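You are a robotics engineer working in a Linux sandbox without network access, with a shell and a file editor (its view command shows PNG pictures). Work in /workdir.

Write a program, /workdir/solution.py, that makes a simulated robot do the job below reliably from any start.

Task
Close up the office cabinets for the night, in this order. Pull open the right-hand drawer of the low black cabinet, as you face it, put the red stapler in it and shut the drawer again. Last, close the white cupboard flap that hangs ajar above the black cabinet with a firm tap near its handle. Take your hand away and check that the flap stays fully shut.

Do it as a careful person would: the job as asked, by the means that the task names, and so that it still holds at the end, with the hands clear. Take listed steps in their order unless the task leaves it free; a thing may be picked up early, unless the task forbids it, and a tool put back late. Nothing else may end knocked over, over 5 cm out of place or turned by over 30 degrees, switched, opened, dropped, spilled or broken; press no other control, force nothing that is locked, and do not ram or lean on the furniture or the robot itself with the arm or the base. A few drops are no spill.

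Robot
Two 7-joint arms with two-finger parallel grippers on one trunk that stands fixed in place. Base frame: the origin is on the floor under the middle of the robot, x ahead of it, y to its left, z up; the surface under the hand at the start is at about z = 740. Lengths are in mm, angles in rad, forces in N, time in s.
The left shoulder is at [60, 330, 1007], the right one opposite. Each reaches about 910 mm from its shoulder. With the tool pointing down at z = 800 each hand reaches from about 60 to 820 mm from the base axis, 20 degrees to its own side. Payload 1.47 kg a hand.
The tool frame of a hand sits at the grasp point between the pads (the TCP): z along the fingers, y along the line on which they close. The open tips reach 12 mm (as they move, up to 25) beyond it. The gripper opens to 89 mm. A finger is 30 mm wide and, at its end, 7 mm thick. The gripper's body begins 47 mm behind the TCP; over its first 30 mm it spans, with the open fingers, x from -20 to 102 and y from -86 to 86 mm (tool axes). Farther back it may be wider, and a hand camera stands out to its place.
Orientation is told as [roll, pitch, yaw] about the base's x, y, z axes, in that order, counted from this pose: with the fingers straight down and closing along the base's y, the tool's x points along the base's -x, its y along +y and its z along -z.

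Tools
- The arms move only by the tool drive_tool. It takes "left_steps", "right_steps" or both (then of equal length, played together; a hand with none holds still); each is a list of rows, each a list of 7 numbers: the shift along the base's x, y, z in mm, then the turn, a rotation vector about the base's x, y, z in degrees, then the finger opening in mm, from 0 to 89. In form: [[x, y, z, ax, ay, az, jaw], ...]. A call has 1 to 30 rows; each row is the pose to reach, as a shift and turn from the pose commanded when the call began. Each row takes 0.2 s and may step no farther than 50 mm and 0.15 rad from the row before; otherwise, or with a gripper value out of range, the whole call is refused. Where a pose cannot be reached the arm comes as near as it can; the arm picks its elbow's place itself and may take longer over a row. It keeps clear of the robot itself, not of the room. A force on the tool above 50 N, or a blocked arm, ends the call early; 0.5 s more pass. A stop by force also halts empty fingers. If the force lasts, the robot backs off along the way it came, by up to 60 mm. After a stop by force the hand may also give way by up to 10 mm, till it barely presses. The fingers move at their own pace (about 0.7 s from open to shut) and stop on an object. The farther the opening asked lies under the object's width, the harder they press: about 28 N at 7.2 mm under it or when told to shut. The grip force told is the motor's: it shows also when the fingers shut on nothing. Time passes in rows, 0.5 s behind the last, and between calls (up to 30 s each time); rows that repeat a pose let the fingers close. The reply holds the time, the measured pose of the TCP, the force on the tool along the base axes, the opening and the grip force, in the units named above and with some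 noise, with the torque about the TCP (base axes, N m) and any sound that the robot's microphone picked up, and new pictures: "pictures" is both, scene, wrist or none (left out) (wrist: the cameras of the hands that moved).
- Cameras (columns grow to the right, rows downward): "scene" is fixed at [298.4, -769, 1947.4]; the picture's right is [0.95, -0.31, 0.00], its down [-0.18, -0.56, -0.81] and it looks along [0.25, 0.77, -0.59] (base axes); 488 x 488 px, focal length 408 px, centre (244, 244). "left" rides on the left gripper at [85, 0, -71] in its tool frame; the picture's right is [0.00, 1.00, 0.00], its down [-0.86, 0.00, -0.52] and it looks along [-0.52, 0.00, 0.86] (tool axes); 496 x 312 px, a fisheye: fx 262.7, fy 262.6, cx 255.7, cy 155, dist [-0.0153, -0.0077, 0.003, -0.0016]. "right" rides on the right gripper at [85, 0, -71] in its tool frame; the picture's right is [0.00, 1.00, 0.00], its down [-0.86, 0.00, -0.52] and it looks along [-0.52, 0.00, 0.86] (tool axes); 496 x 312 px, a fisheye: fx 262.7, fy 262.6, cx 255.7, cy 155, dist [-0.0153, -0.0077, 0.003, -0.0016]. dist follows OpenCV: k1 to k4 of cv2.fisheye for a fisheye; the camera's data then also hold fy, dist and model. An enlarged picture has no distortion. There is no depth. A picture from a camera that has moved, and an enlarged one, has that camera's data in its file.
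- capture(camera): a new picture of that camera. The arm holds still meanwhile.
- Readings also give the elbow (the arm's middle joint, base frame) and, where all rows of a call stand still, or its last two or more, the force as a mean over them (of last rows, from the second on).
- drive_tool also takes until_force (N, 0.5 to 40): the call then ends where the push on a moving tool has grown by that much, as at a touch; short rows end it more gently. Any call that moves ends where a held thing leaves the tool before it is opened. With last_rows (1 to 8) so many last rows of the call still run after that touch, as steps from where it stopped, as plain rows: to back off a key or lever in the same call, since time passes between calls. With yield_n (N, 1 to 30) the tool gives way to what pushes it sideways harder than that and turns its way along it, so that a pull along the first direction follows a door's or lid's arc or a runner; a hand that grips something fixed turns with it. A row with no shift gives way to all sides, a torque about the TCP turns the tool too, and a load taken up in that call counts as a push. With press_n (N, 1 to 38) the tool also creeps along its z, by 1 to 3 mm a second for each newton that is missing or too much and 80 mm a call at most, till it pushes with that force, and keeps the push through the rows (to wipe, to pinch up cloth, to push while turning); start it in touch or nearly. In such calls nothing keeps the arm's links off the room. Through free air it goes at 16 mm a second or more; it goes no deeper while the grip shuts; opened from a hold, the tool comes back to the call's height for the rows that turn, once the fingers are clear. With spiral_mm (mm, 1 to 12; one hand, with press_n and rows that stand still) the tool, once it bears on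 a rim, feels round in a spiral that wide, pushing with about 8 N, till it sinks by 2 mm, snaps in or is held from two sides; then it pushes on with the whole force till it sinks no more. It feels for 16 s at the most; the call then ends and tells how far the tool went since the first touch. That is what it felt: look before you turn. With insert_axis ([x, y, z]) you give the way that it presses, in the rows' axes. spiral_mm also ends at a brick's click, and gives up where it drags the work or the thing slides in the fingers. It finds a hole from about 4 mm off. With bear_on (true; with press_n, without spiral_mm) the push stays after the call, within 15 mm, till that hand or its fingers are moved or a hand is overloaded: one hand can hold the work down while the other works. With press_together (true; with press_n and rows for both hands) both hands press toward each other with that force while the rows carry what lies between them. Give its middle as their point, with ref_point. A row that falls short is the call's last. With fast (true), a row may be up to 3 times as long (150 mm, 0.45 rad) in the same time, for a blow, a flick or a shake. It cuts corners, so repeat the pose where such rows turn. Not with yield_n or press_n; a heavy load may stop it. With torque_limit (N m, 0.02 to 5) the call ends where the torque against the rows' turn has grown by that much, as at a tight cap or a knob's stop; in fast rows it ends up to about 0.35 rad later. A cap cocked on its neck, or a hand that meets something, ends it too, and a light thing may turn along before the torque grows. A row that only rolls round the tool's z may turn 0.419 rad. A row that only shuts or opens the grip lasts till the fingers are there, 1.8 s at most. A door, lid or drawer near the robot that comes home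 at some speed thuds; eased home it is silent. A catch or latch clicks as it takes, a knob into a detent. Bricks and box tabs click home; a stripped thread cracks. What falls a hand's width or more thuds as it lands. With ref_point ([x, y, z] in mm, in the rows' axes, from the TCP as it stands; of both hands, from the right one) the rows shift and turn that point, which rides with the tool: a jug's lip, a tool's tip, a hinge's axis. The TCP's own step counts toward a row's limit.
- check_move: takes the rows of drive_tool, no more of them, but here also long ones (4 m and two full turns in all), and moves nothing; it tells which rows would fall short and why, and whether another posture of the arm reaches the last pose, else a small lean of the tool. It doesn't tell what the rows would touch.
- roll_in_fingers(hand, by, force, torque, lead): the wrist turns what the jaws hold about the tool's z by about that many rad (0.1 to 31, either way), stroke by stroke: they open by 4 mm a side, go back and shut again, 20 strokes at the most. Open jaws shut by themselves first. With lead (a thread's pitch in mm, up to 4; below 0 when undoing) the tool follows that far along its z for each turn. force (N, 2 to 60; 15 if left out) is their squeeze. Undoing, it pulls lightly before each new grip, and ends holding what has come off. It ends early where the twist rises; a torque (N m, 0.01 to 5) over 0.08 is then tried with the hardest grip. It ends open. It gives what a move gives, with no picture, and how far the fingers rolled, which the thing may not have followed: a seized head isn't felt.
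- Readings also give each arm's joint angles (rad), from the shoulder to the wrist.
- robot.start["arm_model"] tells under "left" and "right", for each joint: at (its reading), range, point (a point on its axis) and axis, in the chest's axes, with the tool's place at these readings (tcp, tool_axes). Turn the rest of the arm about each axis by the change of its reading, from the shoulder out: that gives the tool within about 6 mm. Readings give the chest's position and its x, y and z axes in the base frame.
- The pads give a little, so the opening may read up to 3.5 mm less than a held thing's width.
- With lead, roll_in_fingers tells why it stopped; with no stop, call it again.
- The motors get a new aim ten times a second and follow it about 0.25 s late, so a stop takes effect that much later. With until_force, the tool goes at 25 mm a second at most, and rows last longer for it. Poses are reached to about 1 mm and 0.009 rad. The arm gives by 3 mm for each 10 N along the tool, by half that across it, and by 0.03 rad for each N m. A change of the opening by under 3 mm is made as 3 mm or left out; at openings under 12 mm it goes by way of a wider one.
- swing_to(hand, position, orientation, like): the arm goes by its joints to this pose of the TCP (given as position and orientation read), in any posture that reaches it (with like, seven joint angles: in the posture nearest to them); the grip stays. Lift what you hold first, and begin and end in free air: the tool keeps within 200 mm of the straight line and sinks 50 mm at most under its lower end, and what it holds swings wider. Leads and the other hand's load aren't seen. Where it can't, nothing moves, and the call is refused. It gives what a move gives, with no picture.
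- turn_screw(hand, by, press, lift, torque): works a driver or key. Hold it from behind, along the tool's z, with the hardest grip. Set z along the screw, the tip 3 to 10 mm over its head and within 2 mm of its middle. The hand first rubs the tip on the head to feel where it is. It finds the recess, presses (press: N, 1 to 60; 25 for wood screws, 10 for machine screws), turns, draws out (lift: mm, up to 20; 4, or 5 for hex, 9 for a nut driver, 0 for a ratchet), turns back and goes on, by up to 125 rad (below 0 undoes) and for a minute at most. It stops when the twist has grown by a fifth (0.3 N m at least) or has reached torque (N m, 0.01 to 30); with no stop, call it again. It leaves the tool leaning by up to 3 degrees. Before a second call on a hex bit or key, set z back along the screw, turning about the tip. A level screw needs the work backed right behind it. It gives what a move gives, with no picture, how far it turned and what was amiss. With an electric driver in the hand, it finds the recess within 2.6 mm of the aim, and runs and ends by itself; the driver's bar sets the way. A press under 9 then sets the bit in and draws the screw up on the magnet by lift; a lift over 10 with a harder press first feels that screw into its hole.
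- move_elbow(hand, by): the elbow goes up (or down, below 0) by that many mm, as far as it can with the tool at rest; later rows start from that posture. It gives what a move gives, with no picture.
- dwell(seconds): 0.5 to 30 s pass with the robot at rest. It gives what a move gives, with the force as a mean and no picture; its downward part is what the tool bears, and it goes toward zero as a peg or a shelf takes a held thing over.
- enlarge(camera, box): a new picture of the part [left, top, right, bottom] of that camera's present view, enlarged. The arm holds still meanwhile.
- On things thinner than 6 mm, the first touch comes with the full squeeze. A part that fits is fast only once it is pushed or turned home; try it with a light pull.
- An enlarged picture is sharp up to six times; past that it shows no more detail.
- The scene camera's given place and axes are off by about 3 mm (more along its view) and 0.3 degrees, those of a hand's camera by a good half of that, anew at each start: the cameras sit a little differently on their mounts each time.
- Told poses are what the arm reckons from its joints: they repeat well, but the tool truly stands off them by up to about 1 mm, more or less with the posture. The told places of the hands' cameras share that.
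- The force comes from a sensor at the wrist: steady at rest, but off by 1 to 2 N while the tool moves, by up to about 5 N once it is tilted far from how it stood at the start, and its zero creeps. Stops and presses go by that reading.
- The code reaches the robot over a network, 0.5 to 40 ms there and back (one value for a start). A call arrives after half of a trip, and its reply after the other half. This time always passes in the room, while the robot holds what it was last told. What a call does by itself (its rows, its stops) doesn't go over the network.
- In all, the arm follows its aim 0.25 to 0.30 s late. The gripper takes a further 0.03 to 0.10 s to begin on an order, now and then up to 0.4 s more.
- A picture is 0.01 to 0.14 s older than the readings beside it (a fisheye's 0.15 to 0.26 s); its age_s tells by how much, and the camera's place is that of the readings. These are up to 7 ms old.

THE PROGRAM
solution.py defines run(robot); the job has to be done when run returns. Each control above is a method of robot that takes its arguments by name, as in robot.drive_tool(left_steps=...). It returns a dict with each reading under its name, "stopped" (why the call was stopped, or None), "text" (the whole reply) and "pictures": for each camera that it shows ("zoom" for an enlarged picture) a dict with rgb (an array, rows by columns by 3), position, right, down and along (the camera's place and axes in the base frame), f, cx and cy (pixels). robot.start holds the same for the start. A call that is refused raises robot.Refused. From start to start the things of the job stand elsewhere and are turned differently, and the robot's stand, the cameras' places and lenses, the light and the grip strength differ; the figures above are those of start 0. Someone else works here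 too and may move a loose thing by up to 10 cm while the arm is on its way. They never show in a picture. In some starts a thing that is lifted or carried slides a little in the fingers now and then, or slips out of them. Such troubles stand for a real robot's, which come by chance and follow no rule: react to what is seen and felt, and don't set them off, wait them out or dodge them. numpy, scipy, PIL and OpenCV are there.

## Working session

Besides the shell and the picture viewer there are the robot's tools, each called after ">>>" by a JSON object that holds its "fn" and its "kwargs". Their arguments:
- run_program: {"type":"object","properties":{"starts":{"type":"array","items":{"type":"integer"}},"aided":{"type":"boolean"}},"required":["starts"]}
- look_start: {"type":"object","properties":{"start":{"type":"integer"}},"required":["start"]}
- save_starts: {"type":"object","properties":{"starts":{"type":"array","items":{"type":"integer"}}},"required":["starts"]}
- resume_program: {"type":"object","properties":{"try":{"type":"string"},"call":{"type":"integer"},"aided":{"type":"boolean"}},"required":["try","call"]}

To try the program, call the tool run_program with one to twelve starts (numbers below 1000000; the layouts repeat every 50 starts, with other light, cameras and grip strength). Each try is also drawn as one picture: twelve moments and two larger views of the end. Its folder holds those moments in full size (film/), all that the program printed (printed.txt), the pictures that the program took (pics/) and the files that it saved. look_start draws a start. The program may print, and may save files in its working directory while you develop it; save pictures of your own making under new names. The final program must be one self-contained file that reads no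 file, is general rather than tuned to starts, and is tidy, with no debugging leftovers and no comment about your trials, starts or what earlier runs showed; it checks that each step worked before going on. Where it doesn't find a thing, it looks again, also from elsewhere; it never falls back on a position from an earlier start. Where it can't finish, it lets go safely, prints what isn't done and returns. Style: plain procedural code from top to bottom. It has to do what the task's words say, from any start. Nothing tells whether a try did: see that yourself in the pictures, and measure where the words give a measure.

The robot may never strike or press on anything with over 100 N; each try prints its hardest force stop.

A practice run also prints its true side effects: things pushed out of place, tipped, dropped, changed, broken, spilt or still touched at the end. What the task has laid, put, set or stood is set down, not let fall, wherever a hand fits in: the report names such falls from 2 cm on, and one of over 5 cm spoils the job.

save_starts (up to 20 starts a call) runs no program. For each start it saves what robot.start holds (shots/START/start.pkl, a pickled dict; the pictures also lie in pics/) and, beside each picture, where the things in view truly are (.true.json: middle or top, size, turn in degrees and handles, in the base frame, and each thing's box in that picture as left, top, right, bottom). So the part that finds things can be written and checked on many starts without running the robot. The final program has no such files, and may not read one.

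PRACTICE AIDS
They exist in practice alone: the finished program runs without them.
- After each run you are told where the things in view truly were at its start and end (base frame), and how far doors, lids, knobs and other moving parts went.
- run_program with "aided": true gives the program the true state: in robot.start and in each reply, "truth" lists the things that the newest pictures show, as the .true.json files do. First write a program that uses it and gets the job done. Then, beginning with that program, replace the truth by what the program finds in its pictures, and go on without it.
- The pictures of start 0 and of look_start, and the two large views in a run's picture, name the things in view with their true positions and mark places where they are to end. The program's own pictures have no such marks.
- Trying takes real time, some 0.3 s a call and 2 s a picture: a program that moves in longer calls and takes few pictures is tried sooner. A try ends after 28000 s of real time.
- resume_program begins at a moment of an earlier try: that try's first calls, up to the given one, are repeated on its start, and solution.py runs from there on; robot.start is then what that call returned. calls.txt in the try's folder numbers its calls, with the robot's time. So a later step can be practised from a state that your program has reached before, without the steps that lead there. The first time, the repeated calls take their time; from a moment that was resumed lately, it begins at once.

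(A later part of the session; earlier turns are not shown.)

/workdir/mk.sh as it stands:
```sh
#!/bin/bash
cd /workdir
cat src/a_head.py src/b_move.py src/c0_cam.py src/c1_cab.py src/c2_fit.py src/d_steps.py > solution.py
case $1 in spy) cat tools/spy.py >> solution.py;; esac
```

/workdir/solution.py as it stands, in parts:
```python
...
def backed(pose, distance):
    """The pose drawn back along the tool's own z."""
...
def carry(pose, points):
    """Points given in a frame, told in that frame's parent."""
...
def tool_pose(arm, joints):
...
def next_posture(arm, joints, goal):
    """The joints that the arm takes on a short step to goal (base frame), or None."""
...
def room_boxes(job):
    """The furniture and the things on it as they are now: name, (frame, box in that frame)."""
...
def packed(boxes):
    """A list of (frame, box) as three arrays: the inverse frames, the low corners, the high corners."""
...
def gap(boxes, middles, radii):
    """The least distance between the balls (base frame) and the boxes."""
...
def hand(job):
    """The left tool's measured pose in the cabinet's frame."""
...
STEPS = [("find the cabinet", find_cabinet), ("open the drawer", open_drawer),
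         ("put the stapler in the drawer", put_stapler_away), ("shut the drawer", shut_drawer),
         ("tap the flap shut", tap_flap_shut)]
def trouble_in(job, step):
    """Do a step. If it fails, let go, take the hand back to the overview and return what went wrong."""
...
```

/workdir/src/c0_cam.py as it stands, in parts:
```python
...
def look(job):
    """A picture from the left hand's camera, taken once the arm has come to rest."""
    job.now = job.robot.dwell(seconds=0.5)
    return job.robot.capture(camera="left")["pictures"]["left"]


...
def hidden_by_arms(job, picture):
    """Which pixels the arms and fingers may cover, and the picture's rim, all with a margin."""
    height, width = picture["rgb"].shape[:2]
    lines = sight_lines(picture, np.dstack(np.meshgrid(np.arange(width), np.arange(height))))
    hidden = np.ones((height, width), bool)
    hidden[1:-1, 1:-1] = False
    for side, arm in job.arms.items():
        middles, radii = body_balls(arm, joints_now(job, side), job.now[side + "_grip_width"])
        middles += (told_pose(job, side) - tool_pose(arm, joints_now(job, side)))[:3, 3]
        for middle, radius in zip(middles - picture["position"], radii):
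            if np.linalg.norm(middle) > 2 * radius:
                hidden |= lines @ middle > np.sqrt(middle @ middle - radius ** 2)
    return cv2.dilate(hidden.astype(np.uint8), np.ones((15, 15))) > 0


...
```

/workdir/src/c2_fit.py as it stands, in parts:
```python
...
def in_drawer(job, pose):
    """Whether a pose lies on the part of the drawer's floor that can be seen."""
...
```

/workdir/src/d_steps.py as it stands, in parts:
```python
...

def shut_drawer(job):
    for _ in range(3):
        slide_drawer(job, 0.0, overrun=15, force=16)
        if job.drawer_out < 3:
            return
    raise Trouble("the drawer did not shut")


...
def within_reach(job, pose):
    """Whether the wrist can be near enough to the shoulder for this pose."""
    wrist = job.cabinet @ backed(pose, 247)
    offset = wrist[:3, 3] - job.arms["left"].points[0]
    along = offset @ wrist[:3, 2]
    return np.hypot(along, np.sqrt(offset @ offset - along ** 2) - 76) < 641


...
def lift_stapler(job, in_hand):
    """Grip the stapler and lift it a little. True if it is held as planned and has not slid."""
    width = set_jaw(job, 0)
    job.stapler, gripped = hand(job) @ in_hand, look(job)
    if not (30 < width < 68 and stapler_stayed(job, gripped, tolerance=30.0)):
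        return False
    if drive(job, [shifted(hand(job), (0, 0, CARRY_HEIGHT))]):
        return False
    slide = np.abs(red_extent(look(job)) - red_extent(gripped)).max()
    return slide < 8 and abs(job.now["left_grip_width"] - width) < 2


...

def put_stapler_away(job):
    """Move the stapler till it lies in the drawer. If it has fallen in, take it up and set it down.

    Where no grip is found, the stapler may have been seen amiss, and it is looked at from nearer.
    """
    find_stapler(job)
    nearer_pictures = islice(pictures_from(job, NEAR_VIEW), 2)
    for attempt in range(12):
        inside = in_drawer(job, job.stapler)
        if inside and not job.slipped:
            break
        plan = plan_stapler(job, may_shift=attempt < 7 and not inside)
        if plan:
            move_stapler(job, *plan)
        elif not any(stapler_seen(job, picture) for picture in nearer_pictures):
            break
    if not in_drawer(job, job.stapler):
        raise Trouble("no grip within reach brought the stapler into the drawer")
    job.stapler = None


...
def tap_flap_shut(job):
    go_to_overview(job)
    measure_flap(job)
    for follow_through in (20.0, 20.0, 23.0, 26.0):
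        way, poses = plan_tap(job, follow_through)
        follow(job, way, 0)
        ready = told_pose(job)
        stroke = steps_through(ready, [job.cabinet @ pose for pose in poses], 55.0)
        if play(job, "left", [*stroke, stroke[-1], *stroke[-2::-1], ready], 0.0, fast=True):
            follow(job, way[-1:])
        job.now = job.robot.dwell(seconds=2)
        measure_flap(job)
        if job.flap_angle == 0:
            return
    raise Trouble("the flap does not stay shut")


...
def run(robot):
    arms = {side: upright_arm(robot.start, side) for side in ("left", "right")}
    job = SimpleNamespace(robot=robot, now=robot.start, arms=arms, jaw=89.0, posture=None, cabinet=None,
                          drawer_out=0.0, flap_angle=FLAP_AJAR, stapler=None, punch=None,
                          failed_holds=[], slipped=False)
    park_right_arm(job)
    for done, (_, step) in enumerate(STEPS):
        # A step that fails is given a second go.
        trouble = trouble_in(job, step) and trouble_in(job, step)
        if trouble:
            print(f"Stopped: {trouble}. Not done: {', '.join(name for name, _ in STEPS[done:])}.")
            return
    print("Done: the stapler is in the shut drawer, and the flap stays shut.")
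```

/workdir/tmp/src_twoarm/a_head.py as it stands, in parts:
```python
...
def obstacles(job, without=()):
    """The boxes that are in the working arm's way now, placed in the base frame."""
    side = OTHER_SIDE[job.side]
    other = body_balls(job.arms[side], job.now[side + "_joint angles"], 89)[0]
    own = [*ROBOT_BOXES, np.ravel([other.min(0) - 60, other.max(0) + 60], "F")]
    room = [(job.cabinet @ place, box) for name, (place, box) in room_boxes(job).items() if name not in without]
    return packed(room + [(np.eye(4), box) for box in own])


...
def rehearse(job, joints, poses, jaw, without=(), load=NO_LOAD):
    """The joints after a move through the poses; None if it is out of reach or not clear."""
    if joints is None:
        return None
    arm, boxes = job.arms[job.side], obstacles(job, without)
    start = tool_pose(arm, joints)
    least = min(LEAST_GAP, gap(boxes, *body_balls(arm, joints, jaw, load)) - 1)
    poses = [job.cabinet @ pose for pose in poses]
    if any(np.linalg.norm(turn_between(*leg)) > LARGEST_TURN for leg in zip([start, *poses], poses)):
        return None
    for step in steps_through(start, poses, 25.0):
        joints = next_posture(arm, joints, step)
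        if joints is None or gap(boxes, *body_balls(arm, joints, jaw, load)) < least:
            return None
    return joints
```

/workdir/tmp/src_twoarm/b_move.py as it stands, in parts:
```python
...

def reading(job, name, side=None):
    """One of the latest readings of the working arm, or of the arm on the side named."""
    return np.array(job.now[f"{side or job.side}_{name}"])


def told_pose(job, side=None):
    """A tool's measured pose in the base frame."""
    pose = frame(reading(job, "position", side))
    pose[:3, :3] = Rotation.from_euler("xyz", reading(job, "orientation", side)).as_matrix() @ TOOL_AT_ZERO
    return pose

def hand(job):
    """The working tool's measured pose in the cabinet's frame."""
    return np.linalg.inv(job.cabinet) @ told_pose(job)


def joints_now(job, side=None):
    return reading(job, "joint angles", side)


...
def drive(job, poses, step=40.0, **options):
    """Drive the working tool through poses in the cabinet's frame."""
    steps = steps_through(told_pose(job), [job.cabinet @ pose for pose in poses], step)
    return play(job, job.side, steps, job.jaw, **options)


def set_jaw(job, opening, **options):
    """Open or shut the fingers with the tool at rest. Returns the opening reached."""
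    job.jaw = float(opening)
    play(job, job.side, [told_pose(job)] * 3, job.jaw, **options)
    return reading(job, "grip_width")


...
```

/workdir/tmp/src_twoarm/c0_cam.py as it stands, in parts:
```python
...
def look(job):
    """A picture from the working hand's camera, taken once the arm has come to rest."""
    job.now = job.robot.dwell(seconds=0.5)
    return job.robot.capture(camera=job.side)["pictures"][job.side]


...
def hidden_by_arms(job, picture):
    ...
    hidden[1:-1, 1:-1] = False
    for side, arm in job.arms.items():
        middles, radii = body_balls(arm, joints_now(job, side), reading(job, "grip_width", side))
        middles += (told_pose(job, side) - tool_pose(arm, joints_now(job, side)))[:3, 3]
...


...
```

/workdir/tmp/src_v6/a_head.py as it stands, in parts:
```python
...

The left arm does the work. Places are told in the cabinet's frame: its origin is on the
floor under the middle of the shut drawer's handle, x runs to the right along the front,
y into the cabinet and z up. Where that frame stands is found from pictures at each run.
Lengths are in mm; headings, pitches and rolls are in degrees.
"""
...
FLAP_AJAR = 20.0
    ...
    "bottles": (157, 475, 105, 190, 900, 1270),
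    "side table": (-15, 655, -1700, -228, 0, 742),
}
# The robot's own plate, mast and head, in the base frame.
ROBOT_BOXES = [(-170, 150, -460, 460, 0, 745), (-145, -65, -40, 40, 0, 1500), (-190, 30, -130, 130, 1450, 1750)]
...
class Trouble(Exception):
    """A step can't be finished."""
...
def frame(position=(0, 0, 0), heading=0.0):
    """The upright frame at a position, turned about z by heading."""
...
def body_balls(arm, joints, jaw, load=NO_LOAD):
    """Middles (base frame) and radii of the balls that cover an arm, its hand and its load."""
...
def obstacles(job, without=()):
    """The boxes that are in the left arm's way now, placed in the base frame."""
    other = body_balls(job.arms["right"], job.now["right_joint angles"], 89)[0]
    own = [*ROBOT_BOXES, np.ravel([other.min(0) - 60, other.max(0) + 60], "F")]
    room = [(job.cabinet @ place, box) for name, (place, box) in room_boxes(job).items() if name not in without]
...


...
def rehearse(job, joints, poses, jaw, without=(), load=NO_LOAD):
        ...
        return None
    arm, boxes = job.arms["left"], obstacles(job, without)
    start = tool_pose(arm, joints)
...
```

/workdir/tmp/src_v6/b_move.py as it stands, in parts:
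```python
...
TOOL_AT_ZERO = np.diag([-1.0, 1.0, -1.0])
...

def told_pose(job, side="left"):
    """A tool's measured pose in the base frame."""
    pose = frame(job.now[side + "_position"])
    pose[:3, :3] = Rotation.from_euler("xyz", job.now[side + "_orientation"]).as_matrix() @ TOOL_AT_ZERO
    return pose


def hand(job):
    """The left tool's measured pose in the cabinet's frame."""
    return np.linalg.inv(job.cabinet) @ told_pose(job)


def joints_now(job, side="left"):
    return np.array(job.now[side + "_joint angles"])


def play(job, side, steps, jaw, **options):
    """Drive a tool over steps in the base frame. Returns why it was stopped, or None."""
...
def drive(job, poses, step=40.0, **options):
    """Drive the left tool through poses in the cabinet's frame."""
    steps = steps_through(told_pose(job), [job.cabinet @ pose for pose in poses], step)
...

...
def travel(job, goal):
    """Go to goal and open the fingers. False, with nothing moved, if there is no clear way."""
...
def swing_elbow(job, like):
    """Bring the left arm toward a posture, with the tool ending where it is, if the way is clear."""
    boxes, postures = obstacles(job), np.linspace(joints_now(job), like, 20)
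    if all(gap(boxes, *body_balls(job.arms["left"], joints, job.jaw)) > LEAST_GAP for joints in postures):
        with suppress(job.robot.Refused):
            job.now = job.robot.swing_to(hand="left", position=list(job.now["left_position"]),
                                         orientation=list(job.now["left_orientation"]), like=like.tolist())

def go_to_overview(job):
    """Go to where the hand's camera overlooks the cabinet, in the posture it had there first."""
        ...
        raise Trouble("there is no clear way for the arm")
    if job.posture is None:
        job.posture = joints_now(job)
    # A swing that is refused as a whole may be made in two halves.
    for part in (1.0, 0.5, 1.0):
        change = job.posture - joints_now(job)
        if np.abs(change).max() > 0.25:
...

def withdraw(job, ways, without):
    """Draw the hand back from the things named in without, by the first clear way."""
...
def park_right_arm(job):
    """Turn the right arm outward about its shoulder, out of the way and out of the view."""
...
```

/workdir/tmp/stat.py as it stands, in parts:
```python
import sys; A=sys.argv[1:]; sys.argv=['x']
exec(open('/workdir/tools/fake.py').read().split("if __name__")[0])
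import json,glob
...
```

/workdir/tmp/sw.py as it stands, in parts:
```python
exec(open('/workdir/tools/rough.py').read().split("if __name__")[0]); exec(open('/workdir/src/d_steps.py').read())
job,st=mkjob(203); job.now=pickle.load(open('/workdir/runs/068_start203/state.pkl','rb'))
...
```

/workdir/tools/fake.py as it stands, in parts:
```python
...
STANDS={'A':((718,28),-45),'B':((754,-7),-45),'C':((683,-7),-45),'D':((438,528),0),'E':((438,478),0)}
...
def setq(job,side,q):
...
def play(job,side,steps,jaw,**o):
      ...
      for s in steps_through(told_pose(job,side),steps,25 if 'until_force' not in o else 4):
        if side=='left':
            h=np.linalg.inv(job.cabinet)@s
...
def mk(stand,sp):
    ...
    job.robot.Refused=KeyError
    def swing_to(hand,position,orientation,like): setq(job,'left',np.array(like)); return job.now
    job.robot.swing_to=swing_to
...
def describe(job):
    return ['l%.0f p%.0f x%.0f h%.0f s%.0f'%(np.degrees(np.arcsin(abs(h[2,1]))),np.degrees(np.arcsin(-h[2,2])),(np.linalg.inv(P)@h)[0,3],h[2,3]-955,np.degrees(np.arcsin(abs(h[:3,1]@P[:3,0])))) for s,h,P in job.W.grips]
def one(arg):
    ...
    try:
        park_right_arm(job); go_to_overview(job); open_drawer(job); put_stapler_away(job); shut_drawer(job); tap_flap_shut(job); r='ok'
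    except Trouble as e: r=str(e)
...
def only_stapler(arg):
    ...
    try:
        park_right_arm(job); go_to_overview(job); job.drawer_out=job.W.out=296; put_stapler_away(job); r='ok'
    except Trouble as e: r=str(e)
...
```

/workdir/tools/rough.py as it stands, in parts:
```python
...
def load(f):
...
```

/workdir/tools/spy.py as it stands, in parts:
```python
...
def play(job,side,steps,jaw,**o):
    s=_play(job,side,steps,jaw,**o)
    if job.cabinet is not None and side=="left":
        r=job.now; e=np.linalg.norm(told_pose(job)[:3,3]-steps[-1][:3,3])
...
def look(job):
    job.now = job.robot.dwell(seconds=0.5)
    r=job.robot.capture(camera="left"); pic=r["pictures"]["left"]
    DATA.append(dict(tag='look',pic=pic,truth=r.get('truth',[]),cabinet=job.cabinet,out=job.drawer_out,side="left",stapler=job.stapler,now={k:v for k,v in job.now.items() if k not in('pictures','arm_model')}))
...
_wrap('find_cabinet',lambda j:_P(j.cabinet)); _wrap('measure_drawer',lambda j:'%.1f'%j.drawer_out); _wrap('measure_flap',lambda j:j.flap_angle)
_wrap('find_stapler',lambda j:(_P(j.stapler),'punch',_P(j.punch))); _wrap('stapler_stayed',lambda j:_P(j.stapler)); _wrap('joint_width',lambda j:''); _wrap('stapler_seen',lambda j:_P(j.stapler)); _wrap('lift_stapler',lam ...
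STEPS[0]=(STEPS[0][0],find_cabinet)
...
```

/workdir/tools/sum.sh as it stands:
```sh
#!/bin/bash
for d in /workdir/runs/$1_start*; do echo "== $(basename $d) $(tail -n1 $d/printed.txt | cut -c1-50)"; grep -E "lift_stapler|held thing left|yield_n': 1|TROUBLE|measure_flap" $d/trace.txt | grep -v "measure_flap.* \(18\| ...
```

```bash
cd /workdir && python3 - <<'E'
def sub(path,a,b,n=1):
    s=open(path).read(); assert s.count(a)==n,(path,a,s.count(a)); open(path,'w').write(s.replace(a,b))
A,B,C,D='src/a_head.py','src/b_move.py','src/c0_cam.py','src/d_steps.py'
sub(A,'''The left arm does the work. Places are told in the cabinet's frame: its origin is on the
floor under the middle of the shut drawer's handle, x runs to the right along the front,
y into the cabinet and z up. Where that frame stands is found from pictures at each run.
''','''The left arm does the work; the right one takes the stapler only where the left can't.
Places are told in the cabinet's frame: its origin is on the floor under the middle of the
shut drawer's handle, x runs to the right along the front, y into the cabinet and z up.
Where that frame stands is found from pictures at each run.
''')
sub(A,'''    "side table": (-15, 655, -1700, -228, 0, 742),
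''','''    "side table": (-15, 655, -1700, -228, 0, 742),
    "things on the table": (230, 655, -1700, -640, 742, 1100),
''')
sub(A,'''    """The boxes that are in the left arm's way now, placed in the base frame."""
    other = body_balls(job.arms["right"], job.now["right_joint angles"], 89)[0]
''','''    """The boxes that are in the working arm's way now, placed in the base frame."""
    idle = "right" if job.side == "left" else "left"
    other = body_balls(job.arms[idle], job.now[idle + "_joint angles"], 89)[0]
''')
sub(A,'job.arms["left"], obstacles','job.arms[job.side], obstacles')
sub(B,'''def told_pose(job, side="left"):
    """A tool's measured pose in the base frame."""
    pose = frame(job.now[side + "_position"])
    pose[:3, :3] = Rotation.from_euler("xyz", job.now[side + "_orientation"]).as_matrix() @ TOOL_AT_ZERO
''','''def reading(job, name, side=None):
    """The newest reading of an arm: of the working one, unless a side is given."""
    return job.now[f"{side or job.side}_{name}"]


def told_pose(job, side=None):
    """A tool's measured pose in the base frame."""
    pose = frame(reading(job, "position", side))
    pose[:3, :3] = Rotation.from_euler("xyz", reading(job, "orientation", side)).as_matrix() @ TOOL_AT_ZERO
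''')
sub(B,"The left tool's measured","The working tool's measured")
sub(B,'''def joints_now(job, side="left"):
    return np.array(job.now[side + "_joint angles"])''','''def joints_now(job, side=None):
    return np.array(reading(job, "joint angles", side))''')
sub(B,"Drive the left tool","Drive the working tool")
sub(B,'play(job, "left", ','play(job, job.side, ',2)
sub(B,'job.now["left_grip_width"]','reading(job, "grip_width")')
sub(B,"Bring the left arm toward","Bring the arm toward")
sub(B,'job.arms["left"], joints','job.arms[job.side], joints')
sub(B,'''hand="left", position=list(job.now["left_position"]),
                                         orientation=list(job.now["left_orientation"]), like''','''hand=job.side, position=list(reading(job, "position")),
                                         orientation=list(reading(job, "orientation")), like''')
sub(B,'''    if job.posture is None:
        job.posture = joints_now(job)
''','''    posture = job.postures.setdefault(job.side, joints_now(job))
''')
sub(B,'change = job.posture - joints_now(job)','change = posture - joints_now(job)')
sub(B,'''def withdraw(job''','''def change_to(job, side):
    """Go on with this arm. The other one first goes back to its resting place."""
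    if side != job.side and not travel(job, np.linalg.inv(job.cabinet) @ job.rests[job.side]):
        raise Trouble("there is no clear way for the arm")
    job.side = side


def withdraw(job''')
sub(C,"from the left hand's camera","from the working hand's camera")
sub(C,'job.robot.capture(camera="left")["pictures"]["left"]','job.robot.capture(camera=job.side)["pictures"][job.side]')
sub(C,'job.now[side + "_grip_width"]','reading(job, "grip_width", side)')
sub(D,'job.arms["left"]','job.arms[job.side]',2)
sub(D,'job.now["left_grip_width"]','reading(job, "grip_width")',3)
sub(D,'play(job, "left", ','play(job, job.side, ')
sub(D,'''def put_stapler_away(job):
    """Move the stapler till it lies in the drawer. If it has fallen in, take it up and set it down.

    Where no grip is found, the stapler may have been seen amiss, and it is looked at from nearer.
    """''','''def bring_stapler_in(job):
    """Move the stapler till it lies in the drawer, and tell whether it does.

    If it has fallen in, it is taken up and set down. Where no grip is found, it may have been
    seen amiss, and it is looked at from nearer.
    """''')
sub(D,'''    if not in_drawer(job, job.stapler):
        raise Trouble("no grip within reach brought the stapler into the drawer")
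    job.stapler = None
''','''    return in_drawer(job, job.stapler)


def put_stapler_away(job):
    for side in ("left", "right"):
        change_to(job, side)
        if bring_stapler_in(job):
            job.stapler = None
            return
    raise Trouble("no grip within reach brought the stapler into the drawer")
''')
sub(D,'''def shut_drawer(job):
''','''def shut_drawer(job):
    change_to(job, "left")
    go_to_overview(job)
''')
sub(D,'''jaw=89.0, posture=None, cabinet=None,
                          drawer_out=0.0, flap_angle=FLAP_AJAR, stapler=None, punch=None,
''','''side="left", jaw=89.0, postures={},
                          cabinet=None, drawer_out=0.0, flap_angle=FLAP_AJAR, stapler=None, punch=None,
''')
sub(D,'''    park_right_arm(job)
''','''    park_right_arm(job)
    job.rests = {side: told_pose(job, side) for side in arms}
''')
F='tools/fake.py'
sub(F,"side=='left'","side==job.side and hasattr(job,'rests')",2)
sub(F,"posture=None","postures={}")
sub(F,"setq(job,'left',np.array(like))","setq(job,hand,np.array(like))")
sub(F,"park_right_arm(job); go_to_overview(job);","park_right_arm(job); job.rests={s:told_pose(job,s) for s in job.arms}; go_to_overview(job);",2)
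sub(F,"put_stapler_away(job); r='ok'","put_stapler_away(job); job.side=='right' and (shut_drawer(job),tap_flap_shut(job)); r='ok'")
sub(F,"['l%.0f p","[s[0].upper()+'l%.0f p")
S='tools/spy.py'
sub(S,'side=="left"','side==job.side')
sub(S,'camera="left"); pic=r["pictures"]["left"]','camera=job.side); pic=r["pictures"][job.side]')
sub(S,'side="left"','side=job.side')
sub(S,"j.now['left_grip_width'],j.now['left_gripper_force']","reading(j,'grip_width'),reading(j,'gripper_force')")
E
python3 tmp/stat.py B87,132,102 B128,123,93 B73,169,140 B114,121,128 B80,140,120 B80,140,-60 B100,150,110 B87,132,-78
```

```text
30 layouts
('B87,132,102', (87, 132, 102), 'ok', 6, ['Rl31 p28 x-53 h57 s4', 'Rl0 p54 x-0 h38 s0'])
('B128,123,93', (128, 123, 93), 'ok', 6, ['Rl24 p23 x-52 h55 s3', 'Rl0 p54 x-0 h38 s0'])
('B73,169,140', (73, 169, 140), 'no grip within reach brought the stapler into the drawer', 7, [])
('B114,121,128', (114, 121, 128), 'no grip within reach brought the stapler into the drawer', 7, [])
('B80,140,120', (80, 140, 120), 'ok', 6, ['Rl46 p23 x-68 h58 s4', 'Rl2 p54 x-0 h38 s0'])
('B80,140,-60', (80, 140, -60), 'ok', 6, ['Rl52 p23 x52 h53 s5', 'Rl0 p54 x15 h30 s0'])
('B100,150,110', (100, 150, 110), 'ok', 7, ['Rl44 p23 x-67 h58 s13', 'Rl2 p54 x-1 h39 s0'])
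('B87,132,-78', (87, 132, -78), 'ok', 2, ['Ll52 p33 x62 h53 s13', 'Ll2 p48 x15 h30 s0'])
6 of 8 [2 0 6]
```

```bash
cd /workdir && awk '{printf "%s %s %s | ", $1,$2,$4}' runs/080_start557/calls.txt | cut -c1-900; echo; cat > tools/res557.py <<'E'

def _run(robot):
    job=SimpleNamespace(robot=robot,now=robot.start,arms=pickle.load(open('/workdir/tmp/arms.pkl','rb')),side='left',jaw=89.,postures={},failed_holds=[],slipped=False,cabinet=frame((754,-7,0),-45),drawer_out=295.,flap_angle=20.,stapler=None,punch=None)
    job.rests={'right':told_pose(job,'right'),'left':frame((327.2,330.2,1229.4))}; job.rests['left'][:3,:3]=TOOL_AT_ZERO
    for name,step in STEPS[2:]: print(name,trouble_in(job,step))
E
./mk.sh spy && cat tools/res557.py >> solution.py
```

```text
1 2.2 drive_tool | 2 10.8 drive_tool | 3 11.8 dwell | 4 11.8 capture | 5 12.7 drive_tool | 6 15.6 drive_tool | 7 18.1 drive_tool | 8 19.7 drive_tool | 9 32.2 drive_tool | 10 33.8 drive_tool | 11 35.7 drive_tool | 12 38.4 drive_tool | 13 39.4 dwell | 14 39.4 capture | 15 41.3 drive_tool | 16 42.1 drive_tool | 17 43.1 dwell | 18 43.1 capture | 19 48.7 drive_tool | 20 49.7 dwell | 21 49.7 capture | 22 52.6 drive_tool | 23 53.6 dwell | 24 53.6 capture | 25 54.6 drive_tool | 26 55.6 dwell | 27 55.6 capture | 28 62.6 drive_tool | 29 63.6 dwell | 30 63.6 capture | 31 68.4 drive_tool | 32 69.4 dwell | 33 69.4 capture | 34 74.5 drive_tool | 35 76.0 drive_tool | 36 77.3 drive_tool | 37 79.2 swing_to | 38 80.0 drive_tool | 39 80.7 drive_tool | 40 81.7 dwell | 41 81.7 capture | 42 87.6 drive_tool | 43 88.6 dwell | 44 88.6 capture | 45 94.1 drive_tool | 46 95.1 dwell | 47 95.1 capture | 48 100.2 driv
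```

>>> {"fn": "resume_program", "kwargs": {"try": "080_start557", "call": 27, "aided": true}}

```text
start 557: the program ran to its end; ended at 232 s after 104 calls; force stops 1, the hardest at 50 N; side effects: none; picture: runs/081_start557/film.png
truly, at the start (base frame, mm): right base drawer middle [899.0, 138.0, 841.0], slid to 0.0 (shut 0.0, open 374.0); stapler middle [851.0, 21.0, 971.0], turned 68.0 degrees; right cupboard flap middle [722.0, 250.0, 1580.0], turned to 20.0 degrees (shut 0.0, open 85.0); price list middle [580.0, 339.0, 959.0], turned 39.0 degrees; service log middle [318.0, 601.0, 961.0], turned 45.0 degrees; colour meter middle [477.0, -432.0, 855.0], turned -105.0 degrees
truly, at the end (base frame, mm): right base drawer middle [899.0, 138.0, 841.0], slid to 0.0 (shut 0.0, open 374.0); right cupboard flap middle [773.0, 300.0, 1571.0], turned to 0.0 degrees (shut 0.0, open 85.0)
truly, parts that move: right base drawer slides from 0 (shut) to 374 (open) mm: 0 at the start, 0 to 295.4 on the way, 0 at the end; right cupboard flap turns from 0 (shut) to 85 (open) degrees: 20 at the start, 0 to 20 on the way, 0 at the end; stapler arm turns from 0 (shut) to 9 (open) degrees: -0 at the start, -0 to 2.3 on the way, -0 at the end; hole punch lever turns from 0 (shut) to 16 (open) degrees: -0 at the start, -0 to -0 on the way, -0 at the end; middle base drawer slides from 0 (shut) to 374 (open) mm: 0 at the start, 0 to 0 on the way, 0 at the end; right base door turns from 0 (shut) to 100 (open) degrees: 0 at the start, 0 to 0 on the way, 0 at the end
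put the stapler in the drawer None
shut the drawer None
tap the flap shut None
```

```bash
cd /workdir && ./mk.sh; cut -c1-230 runs/081_start557/trace.txt | sed 's/; handle.*//; s/ T \[[^]]*\]//' | head -100
```

```text
   play l t59 n14 [ -90.  -99. 1191.] miss 1 F [ 0.8 -0.2 -0.1] w 88.8 q [ 1.3  0.1 -0.6  1.7 -0.9  0.7  1.2]   
   play l t60 n1 [ -90. -101. 1189.] miss 1 F [ 0.8 -0.2  0.1] w 88.8 q [ 1.3  0.1 -0.6  1.7 -0.9  0.6  1.2]   
stapler_seen #0 True [ 83. 131. 955.] h102 r0 TRUE stapler [ 87. 132. 955.] h102 r0 tilt 0
find_stapler #0  ('[ 83. 131. 955.] h102 r0', 'punch', '[-170.  161.  955.] h20 r0') TRUE stapler [ 87. 132. 955.] h102 r0 tilt 0
   play l t66 n4 [ -20.   -1. 1140.] miss 1 F [ 0.7 -0.6  0.9] w 88.8 q [ 1.   0.5 -0.6  1.5 -0.6  0.4  1. ]   
stapler_seen #1 True [ 84. 131. 955.] h102 r0 TRUE stapler [ 87. 132. 955.] h102 r0 tilt 0
   play l t72 n2 [  50.    0. 1140.] miss 0 F [ 1.  -0.1  0.1] w 88.8 q [ 0.8  0.8 -0.5  1.  -0.4  0.6  0.8]   
stapler_seen #2 True [ 85. 131. 955.] h102 r0 TRUE stapler [ 87. 132. 955.] h102 r0 tilt 0
   play l t82 n26 [-541.  -63. 1229.] miss 1 F [ 0.2 -0.2 -0.5] w 88.8 q [ 1.6 -0.9 -0.6  1.7 -0.6  2.2 -2.3]   
   play r t86 n18 [ -90. -100. 1190.] miss 1 F [-1.2  2.2 -2.1] w 88.8 q [-0.4  0.1  1.1  1.8 -1.1  0.7  1.3]   
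   play r t87 n1 [ -91. -100. 1190.] miss 1 F [-0.6  1.8 -2.2] w 88.8 q [-0.4  0.1  1.1  1.8 -1.1  0.7  1.3]   
stapler_seen #3 True [ 89. 133. 955.] h102 r0 TRUE stapler [ 87. 132. 955.] h102 r0 tilt 0
find_stapler #3  ('[ 89. 133. 955.] h102 r0', 'punch', '[-168.  163.  955.] h20 r0') TRUE stapler [ 87. 132. 955.] h102 r0 tilt 0
   play r t92 n9 [  95.   11. 1072.] miss 1 F [-1.1  1.5 -1.3] w 80.0 q [-0.4  1.2  1.3  1.2 -1.   0.4 -0.7]   
stapler_stayed #4 True [ 87. 132. 955.] h102 r0 TRUE stapler [ 87. 132. 955.] h102 r0 tilt 0
   play r t96 n2 [  94.   40. 1033.] miss 0 F [-1.2  1.1 -1.5] w 80.0 q [-0.3  1.3  1.3  1.1 -1.   0.4 -0.8] {'until_force': 4}  
stapler_stayed #5 True [ 87. 133. 955.] h102 r0 TRUE stapler [ 87. 132. 955.] h102 r0 tilt 0
   play r t99 n2 [ 100.   69. 1031.] miss 22 F [-1.2  1.6 -1.1] w 80.0 q [-0.2  1.3  1.3  0.8 -1.   0.4 -0.9] {'until_force': 4} stopped in row 2 (right hand): the arm was blocked (forearm on something outsid
   play r t100 n2 [  94.   11. 1071.] miss 2 F [-1.3  1.1 -1.6] w 80.0 q [-0.4  1.2  1.3  1.2 -1.   0.4 -0.7]   ['hardest press of base, trunk or arm so far: 55 N', 'stops so far: 1']
stapler_seen #6 True [ 87. 132. 955.] h102 r0 TRUE stapler [ 87. 132. 955.] h102 r0 tilt 0
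   play r t104 n1 [  94.   10. 1072.] miss 1 F [-0.9  1.5 -1.5] w 80.0 q [-0.4  1.1  1.3  1.2 -1.   0.4 -0.7]   ['hardest press of base, trunk or arm so far: 55 N', 'stops so far: 1']
stapler_stayed #7 True [ 87. 132. 955.] h102 r0 TRUE stapler [ 87. 132. 955.] h102 r0 tilt 0
   play r t108 n2 [  95.   41. 1032.] miss 1 F [-0.7  1.1 -1.5] w 80.0 q [-0.3  1.2  1.3  1.1 -1.   0.4 -0.8] {'until_force': 4}  ['hardest press of base, trunk or arm so far: 55 N', 'stops so far: 1']
stapler_stayed #8 True [ 87. 133. 955.] h102 r0 TRUE stapler [ 87. 132. 955.] h102 r0 tilt 0
   play r t111 n2 [  98.   76. 1030.] miss 18 F [-1.1  1.3 -0.7] w 80.0 q [-0.1  1.3  1.3  0.8 -0.9  0.5 -0.9] {'until_force': 4} stopped in row 2 (right hand): the arm was blocked (forearm on something outsi
   play r t112 n2 [  94.    9. 1074.] miss 2 F [-0.8  1.7 -1.2] w 80.0 q [-0.4  1.1  1.3  1.2 -1.   0.4 -0.7]   ['hardest press of base, trunk or arm so far: 55 N', 'stops so far: 2']
stapler_seen #9 True [ 87. 132. 955.] h102 r0 TRUE stapler [ 87. 132. 955.] h102 r0 tilt 0
   play r t116 n2 [  82.   14. 1078.] miss 2 F [-0.2  1.3 -2. ] w 80.0 q [-0.3  1.   1.1  1.2 -1.   0.4 -0.6]   ['hardest press of base, trunk or arm so far: 55 N', 'stops so far: 2']
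stapler_stayed #10 True [ 87. 133. 955.] h102 r0 TRUE stapler [ 87. 132. 955.] h102 r0 tilt 0
   play r t120 n2 [  87.   44. 1037.] miss 1 F [-0.8  1.6 -1.3] w 80.0 q [-0.2  1.1  1.   1.1 -1.1  0.4 -0.6] {'until_force': 4}  ['hardest press of base, trunk or arm so far: 55 N', 'stops so far: 2']
stapler_stayed #11 True [ 87. 132. 955.] h102 r0 TRUE stapler [ 87. 132. 955.] h102 r0 tilt 0
   play r t124 n2 [  94.   81. 1013.] miss 1 F [-0.8  1.3 -1.3] w 80.0 q [-0.   1.3  1.   0.7 -1.   0.5 -0.8] {'until_force': 4}  ['hardest press of base, trunk or arm so far: 55 N', 'stops so far: 2']
stapler_stayed #12 True [ 87. 133. 955.] h102 r0 TRUE stapler [ 87. 132. 955.] h102 r0 tilt 0
   play r t126 n3 [  94.   81. 1013.] miss 0 F [-0.8  1.3 -1.1] w 36.3 q [-0.   1.3  1.   0.7 -1.   0.5 -0.8]   ['hardest press of base, trunk or arm so far: 55 N', 'stops so far: 2']
stapler_stayed #13 True [ 89. 134. 955.] h104 r0 TRUE stapler [ 89. 133. 955.] h103 r0 tilt 0
   play r t128 n1 [  94.   81. 1026.] miss 1 F [-0.6  1.2 -2.1] w 36.3 q [-0.   1.2  1.1  0.7 -1.   0.5 -0.8]   ['hardest press of base, trunk or arm so far: 55 N', 'stops so far: 2']
lift_stapler #14 False (array([224,  32, 294, 274]), array([224,  50, 294, 271]), 36.3, 25.9, 'lean37 pitch33 h58') TRUE stapler [ 94. 131. 954.] h98 r0 tilt 7
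   play r t137 n5 [ -67.   21. 1025.] miss 0 F [-0.6  2.4 -3.3] w 36.3 q [ 0.1  0.6  0.6  1.5 -1.5  0.7  0.7] {'until_force': 8}  ['hardest press of base, trunk or arm so far: 55 N', 'stops so far: 2']
   play r t138 n20 [ -67.   21. 1023.] miss 196 F [-0.5  2.1 -4.1] w 36.3 q [ 0.1  0.6  0.6  1.5 -1.5  0.7  0.7] {'until_force': 4} stopped in row 2 (right hand): the force on the tool changed by as much as w
   play r t139 n3 [ -67.   21. 1023.] miss 0 F [-0.3  1.7 -1.6] w 80.0 q [ 0.1  0.6  0.6  1.5 -1.5  0.7  0.7]   ['hardest press of base, trunk or arm so far: 55 N', 'stops so far: 2']
   play r t141 n3 [-110.  -31. 1089.] miss 0 F [-0.6  1.8 -2. ] w 80.0 q [ 0.1  0.4  0.7  1.7 -1.3  0.7  0.6]   ['hardest press of base, trunk or arm so far: 55 N', 'stops so far: 2']
   play r t144 n7 [ -90. -100. 1190.] miss 1 F [-0.1  2.  -2.1] w 88.8 q [-0.   0.   0.7  1.8 -1.   0.7  1.3]   ['hardest press of base, trunk or arm so far: 55 N', 'stops so far: 2']
   play r t146 n1 [ -90. -100. 1191.] miss 1 F [-0.5  2.3 -1.9] w 88.8 q [-0.4  0.1  1.1  1.8 -1.1  0.7  1.3]   ['hardest press of base, trunk or arm so far: 55 N', 'stops so far: 2']
stapler_seen #15 True [-43.  65. 955.] h71 r0 TRUE stapler [-45.  64. 955.] h71 r0 tilt 0
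find_stapler #15  ('[-43.  65. 955.] h71 r0', 'punch', '[-168.  164.  955.] h20 r0') TRUE stapler [-45.  64. 955.] h71 r0 tilt 0
   play r t148 n5 [ -57.   20. 1082.] miss 1 F [-0.8  0.8 -0.7] w 80.0 q [-0.1  0.8  1.1  1.1 -0.9  1.   0.5]   ['hardest press of base, trunk or arm so far: 55 N', 'stops so far: 2']
stapler_stayed #16 True [-44.  66. 955.] h71 r0 TRUE stapler [-45.  64. 955.] h71 r0 tilt 0
   play r t152 n2 [ -51.   39. 1030.] miss 0 F [-0.6  0.8 -0.7] w 80.0 q [-0.   0.9  1.   1.1 -1.   0.9  0.5] {'until_force': 4}  ['hardest press of base, trunk or arm so far: 55 N', 'stops so far: 2']
stapler_stayed #17 True [-43.  66. 955.] h71 r0 TRUE stapler [-45.  64. 955.] h71 r0 tilt 0
   play r t156 n2 [-43.  65. 995.] miss 1 F [-0.5  0.9 -0.6] w 80.0 q [ 0.1  1.1  0.9  0.9 -1.   0.9  0.4] {'until_force': 4}  ['hardest press of base, trunk or arm so far: 55 N', 'stops so far: 2']
stapler_stayed #18 True [-43.  67. 955.] h71 r0 TRUE stapler [-45.  64. 955.] h71 r0 tilt 0
   play r t158 n3 [-44.  66. 994.] miss 1 F [-2.7  0.1  0.9] w 35.2 q [ 0.1  1.1  0.9  0.9 -1.   0.9  0.4]   ['hardest press of base, trunk or arm so far: 55 N', 'stops so far: 2']
stapler_stayed #19 True [-41.  66. 955.] h72 r0 TRUE stapler [-44.  65. 955.] h71 r0 tilt 1
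   play r t160 n1 [ -43.   66. 1004.] miss 2 F [-0.3  0.6 -3.5] w 35.2 q [ 0.1  1.   0.9  0.9 -1.   0.9  0.4]   ['hardest press of base, trunk or arm so far: 55 N', 'stops so far: 2']
lift_stapler #20 True (array([210,  73, 302, 311]), array([210,  73, 302, 311]), 35.2, 25.6, 'lean2 pitch54 h38') TRUE stapler [-44.  65. 966.] h71 r0 tilt 1
   play r t165 n12 [   0. -106.  932.] miss 1 F [-0.4  1.1 -0.7] w 35.2 q [-0.5  0.6  1.   1.8 -1.2  0.5  1. ]   ['hardest press of base, trunk or arm so far: 55 N', 'stops so far: 2']
   play r t169 n11 [  -1. -105.  865.] miss 38 F [-2.1 -1.1  4.2] w 35.2 q [-0.3  0.7  0.8  1.8 -1.4  0.4  1.2] {'until_force': 4} stopped in row 9 (right hand): the force on the tool changed by as much as wa
   play r t171 n3 [   0. -106.  862.] miss 3 F [-0.7  1.  -1.2] w 79.6 q [-0.3  0.7  0.8  1.8 -1.4  0.4  1.2]   ['hardest press of base, trunk or arm so far: 55 N', 'stops so far: 2']
   play r t172 n4 [ -24. -147.  950.] miss 1 F [-0.5  0.9 -1.2] w 79.6 q [-0.6  0.4  1.1  2.  -1.1  0.4  1. ]   ['hardest press of base, trunk or arm so far: 55 N', 'stops so far: 2']
   play r t175 n7 [ -90. -100. 1188.] miss 2 F [-0.3  2.1 -2.2] w 88.3 q [-0.4  0.1  1.1  1.8 -1.1  0.7  1.3]   ['hardest press of base, trunk or arm so far: 55 N', 'stops so far: 2']
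   play r t177 n1 [ -91. -100. 1190.] miss 1 F [-0.3  1.8 -1.9] w 88.3 q [-0.4  0.1  1.1  1.8 -1.1  0.7  1.3]   ['hardest press of base, trunk or arm so far: 55 N', 'stops so far: 2']
stapler_seen #21 True [   2. -102.  812.] h57 r0 TRUE stapler [  -1. -103.  812.] h57 r0 tilt 0
find_stapler #21  ('[   2. -102.  812.] h57 r0', 'punch', '[-167.  163.  955.] h20 r0') TRUE stapler [  -1. -103.  812.] h57 r0 tilt 0
   play r t182 n18 [   4. -742. 1229.] miss 1 F [ 0.2 -0.8  0.3] w 88.3 q [ 0.6 -0.9 -0.6  1.7 -0.5  2.2 -2.3]   ['hardest press of base, trunk or arm so far: 55 N', 'stops so far: 2']
   play l t188 n26 [ -90. -100. 1190.] miss 0 F [0.6 0.  0.2] w 88.8 q [ 1.2  0.1 -0.5  1.7 -1.   0.7  1.2]   ['hardest press of base, trunk or arm so far: 55 N', 'stops so far: 2']
   play l t192 n12 [ -78. -344.  878.] miss 1 F [ 0.8 -0.5  0.5] w 38.0 q [ 1.5  0.8 -0.3  1.5 -1.2  1.2  0.6]   ['hardest press of base, trunk or arm so far: 55 N', 'stops so far: 2']
   play l t194 n2 [ -55. -301.  861.] miss 1 F [ 0.8 -0.6  0.3] w 38.0 q [ 1.4  0.9 -0.3  1.5 -1.2  1.1  0.7] {'until_force': 8}  ['hardest press of base, trunk or arm so far: 55 N', 'stops so far: 2']
   play l t196 n3 [ -54. -302.  861.] miss 1 F [ 0.8 -0.6  0.2] w 14.0 q [ 1.4  0.9 -0.3  1.5 -1.2  1.1  0.7] {'yield_n': 4}  ['hardest press of base, trunk or arm so far: 55 N', 'stops so far: 2']
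   play l t209 n21 [-54.  -8. 861.] miss 17 F [-1.1 -2.1  0.5] w 13.1 q [ 1.   0.8 -0.5  1.6 -1.6  0.6  0.9] {'until_force': 16} stopped in row 21 (left hand): the force on the tool changed by as much as was 
   play l t210 n3 [-54.  -8. 861.] miss 0 F [ 0.9 -0.5  0.3] w 37.5 q [ 1.   0.8 -0.5  1.6 -1.6  0.6  0.9]   ['hardest press of base, trunk or arm so far: 55 N', 'stops so far: 2']
   play l t212 n7 [-136.  -45. 1040.] miss 1 F [ 0.9 -0.4  0.3] w 37.5 q [ 1.2  0.2 -0.6  2.  -1.6  0.8  0.5]   ['hardest press of base, trunk or arm so far: 55 N', 'stops so far: 2']
   play l t215 n11 [ -90. -101. 1190.] miss 1 F [ 0.7 -0.3  0. ] w 88.8 q [ 1.1  0.1 -0.5  1.7 -0.9  0.7  1.2]   ['hardest press of base, trunk or arm so far: 55 N', 'stops so far: 2']
measure_drawer #22  2.2 TRUE stapler [ -1. 190. 812.] h57 r0 tilt 0
   play l t217 n1 [ -90. -100. 1190.] miss 0 F [ 0.8 -0.2  0. ] w 88.8 q [ 1.1  0.1 -0.5  1.7 -1.   0.7  1.2]   ['hardest press of base, trunk or arm so far: 55 N', 'stops so far: 2']
   play l t220 n11 [-399.  -30. 1489.] miss 1 F [ 1.2 -1.1  0.6] w 88.8 q [ 1.1 -0.5 -0.2  1.7 -1.7  1.6  1.3]   ['hardest press of base, trunk or arm so far: 55 N', 'stops so far: 2']
measure_flap #23  20.5 TRUE stapler [ -1. 190. 812.] h57 r0 tilt 0
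   play l t223 n6 [-219.   65. 1496.] miss 1 F [ 0.8 -1.1  0.4] w 0.0 q [ 0.9  0.2 -0.5  1.  -1.3  1.1  1.2]   ['hardest press of base, trunk or arm so far: 55 N', 'stops so far: 2']
   play l t225 n9 [-216.  197. 1477.] miss 134 F [ 0.1 -5.  -0.8] w 0.0 q [ 0.6  0.4 -0.5  0.9 -1.   0.8  1.1] {'fast': True} stopped in row 6 (left hand): the force on the tool passed its limit at 50 N (the 
   play l t226 n4 [-220.   67. 1498.] miss 3 F [ 0.3 -1.1  1.1] w 0.0 q [ 0.9  0.2 -0.5  1.  -1.3  1.1  1.2]   ['hardest press of base, trunk or arm so far: 55 N', 'stops so far: 3, the hardest at 50 N']
   play l t230 n6 [-401.  -31. 1490.] miss 1 F [ 0.8 -1.   0.9] w 88.8 q [ 1.1 -0.5 -0.2  1.8 -1.7  1.6  1.3]   ['hardest press of base, trunk or arm so far: 55 N', 'stops so far: 3, the hardest at 50 N']
joint_width #24 2.658298389207385  TRUE stapler [ -1. 190. 812.] h57 r0 tilt 0
measure_flap #24  0.0 TRUE stapler [ -1. 190. 812.] h57 r0 tilt 0
```

View /workdir/runs/081_start557/film.png

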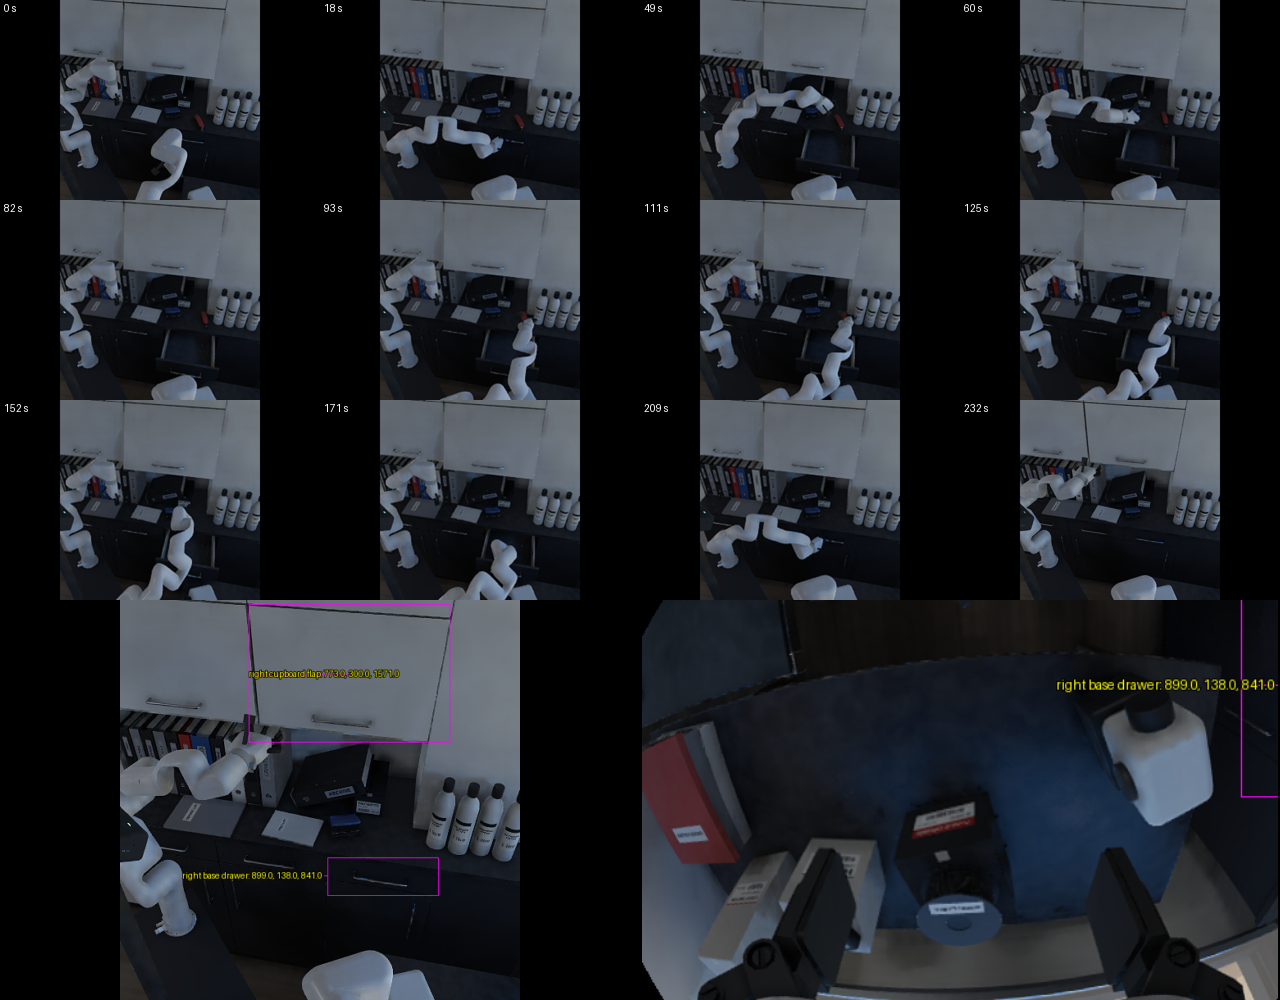

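```bash
cd /workdir && cp tmp/solution_clean_v7.py solution.py; grep -h "blocked" runs/081_start557/trace.txt | head -2; cat > tmp/knock.py <<'E'
import sys; sys.argv=['x']
exec(open('/workdir/tools/fake.py').read().split("if __name__")[0])
D=pickle.load(open('/workdir/runs/081_start557/data.pkl','rb'))
job=mk(STANDS['B'],(87,132,102)); job.drawer_out=295; job.side='right'; a=job.arms['right']
def show(tag,q):
    m,r=body_balls(a,q,80); R=room_boxes(job)
    G=sorted((gap(packed([(job.cabinet@p,b)]),m[i:i+1],r[i:i+1]),n,i) for n,(p,b) in R.items() for i in range(19))
    print(tag,q,'tool',(np.linalg.inv(job.cabinet)@tool_pose(a,q))[:3,3].round(),[('%.0f'%g,n,i,carry(np.linalg.inv(job.cabinet),m[i]).round().tolist()) for g,n,i in G[:3]])
for i in(3,4,5,7,8,10,11,12): show(i,np.array(D[i]['now']['right_joint angles']))
job.now=D[5]['now']; q=joints_now(job); h=hand(job)
for d in(15,30,45):
    q=next_posture(a,q,job.cabinet@backed(h,-d)); show('pred %d'%d,q)
show('blocked',np.array([-0.2,1.3,1.3,0.8,-1.,0.4,-0.9]))
E
python3 tmp/knock.py
```

```text
   play r t99 n2 [ 100.   69. 1031.] miss 22 F [-1.2  1.6 -1.1] T [-0.02 -0.08 -0.17] w 80.0 q [-0.2  1.3  1.3  0.8 -1.   0.4 -0.9] {'until_force': 4} stopped in row 2 (right hand): the arm was blocked (forearm on something outside); the commanded pos ['the right forearm leant on something, up to 56 N', 'hardest press of base, trunk or arm so far: 55 N', 'stops so far: 1']
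   play r t111 n2 [  98.   76. 1030.] miss 18 F [-1.1  1.3 -0.7] T [-0.01 -0.06 -0.16] w 80.0 q [-0.1  1.3  1.3  0.8 -0.9  0.5 -0.9] {'until_force': 4} stopped in row 2 (right hand): the arm was blocked (forearm on something outside); the commanded pos ['the right forearm leant on something, up to 54 N', 'hardest press of base, trunk or arm so far: 55 N', 'stops so far: 2']
3 [-0.39  0.07  1.06  1.77 -1.09  0.69  1.29] tool [ -89. -100. 1189.] [('269', 'flap', 18, [-210.0, -222.0, 1288.0]), ('275', 'flap handle', 18, [-210.0, -222.0, 1288.0]), ('279', 'drawer front', 14, [-231.0, -321.0, 1240.0])]
4 [-0.45  1.17  1.33  1.22 -1.03  0.42 -0.73] tool [  95.   11. 1072.] [('65', 'colour meter', 5, [-9.0, -583.0, 1087.0]), ('99', 'colour meter', 4, [-55.0, -634.0, 1081.0]), ('106', 'colour meter', 11, [62.0, -427.0, 1133.0])]
5 [-0.33  1.25  1.28  1.08 -1.03  0.41 -0.78] tool [  94.   40. 1034.] [('40', 'colour meter', 5, [-21.0, -552.0, 1061.0]), ('76', 'colour meter', 10, [49.0, -456.0, 1106.0]), ('80', 'colour meter', 11, [55.0, -397.0, 1101.0])]
7 [-0.45  1.14  1.3   1.23 -0.99  0.41 -0.73] tool [  93.   10. 1073.] [('73', 'colour meter', 5, [-11.0, -584.0, 1094.0]), ('105', 'colour meter', 4, [-57.0, -636.0, 1088.0]), ('112', 'colour meter', 11, [59.0, -427.0, 1139.0])]
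8 [-0.32  1.24  1.25  1.07 -0.99  0.39 -0.78] tool [  96.   41. 1033.] [('43', 'colour meter', 5, [-22.0, -551.0, 1064.0]), ('79', 'colour meter', 10, [47.0, -455.0, 1109.0]), ('82', 'colour meter', 11, [53.0, -395.0, 1102.0])]
10 [-0.35  0.97  1.11  1.22 -1.05  0.43 -0.56] tool [  80.   15. 1080.] [('117', 'colour meter', 5, [-35.0, -574.0, 1135.0]), ('141', 'colour meter', 4, [-79.0, -626.0, 1123.0]), ('157', 'colour meter', 11, [25.0, -413.0, 1180.0])]
11 [-0.22  1.09  1.04  1.07 -1.06  0.42 -0.61] tool [  87.   44. 1037.] [('81', 'colour meter', 5, [-41.0, -542.0, 1101.0]), ('114', 'colour meter', 4, [-81.0, -598.0, 1098.0]), ('123', 'colour meter', 10, [17.0, -441.0, 1152.0])]
12 [-0.03  1.26  1.04  0.73 -1.    0.48 -0.77] tool [  94.   81. 1012.] [('41', 'colour meter', 5, [-72.0, -493.0, 1050.0]), ('84', 'colour meter', 4, [-99.0, -557.0, 1059.0]), ('89', 'colour meter', 6, [-99.0, -484.0, 1092.0])]
pred 15 [-0.26  1.29  1.28  0.99 -1.02  0.43 -0.81] tool [  94.   53. 1025.] [('31', 'colour meter', 5, [-31.0, -536.0, 1051.0]), ('66', 'colour meter', 10, [42.0, -442.0, 1096.0]), ('75', 'colour meter', 4, [-68.0, -595.0, 1054.0])]
pred 30 [-0.19  1.33  1.29  0.88 -1.    0.45 -0.86] tool [  95.   66. 1018.] [('23', 'colour meter', 5, [-43.0, -519.0, 1039.0]), ('57', 'colour meter', 10, [33.0, -428.0, 1085.0]), ('69', 'colour meter', 6, [-61.0, -513.0, 1086.0])]
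pred 45 [-0.1   1.37  1.3   0.74 -0.97  0.48 -0.93] tool [  95.   79. 1011.] [('18', 'colour meter', 5, [-62.0, -499.0, 1027.0]), ('52', 'colour meter', 10, [20.0, -413.0, 1073.0]), ('63', 'colour meter', 6, [-77.0, -495.0, 1074.0])]
blocked [-0.2  1.3  1.3  0.8 -1.   0.4 -0.9] tool [ 146.   51. 1076.] [('31', 'colour meter', 5, [-43.0, -521.0, 1049.0]), ('71', 'colour meter', 10, [40.0, -440.0, 1101.0]), ('74', 'colour meter', 4, [-75.0, -583.0, 1052.0])]
```

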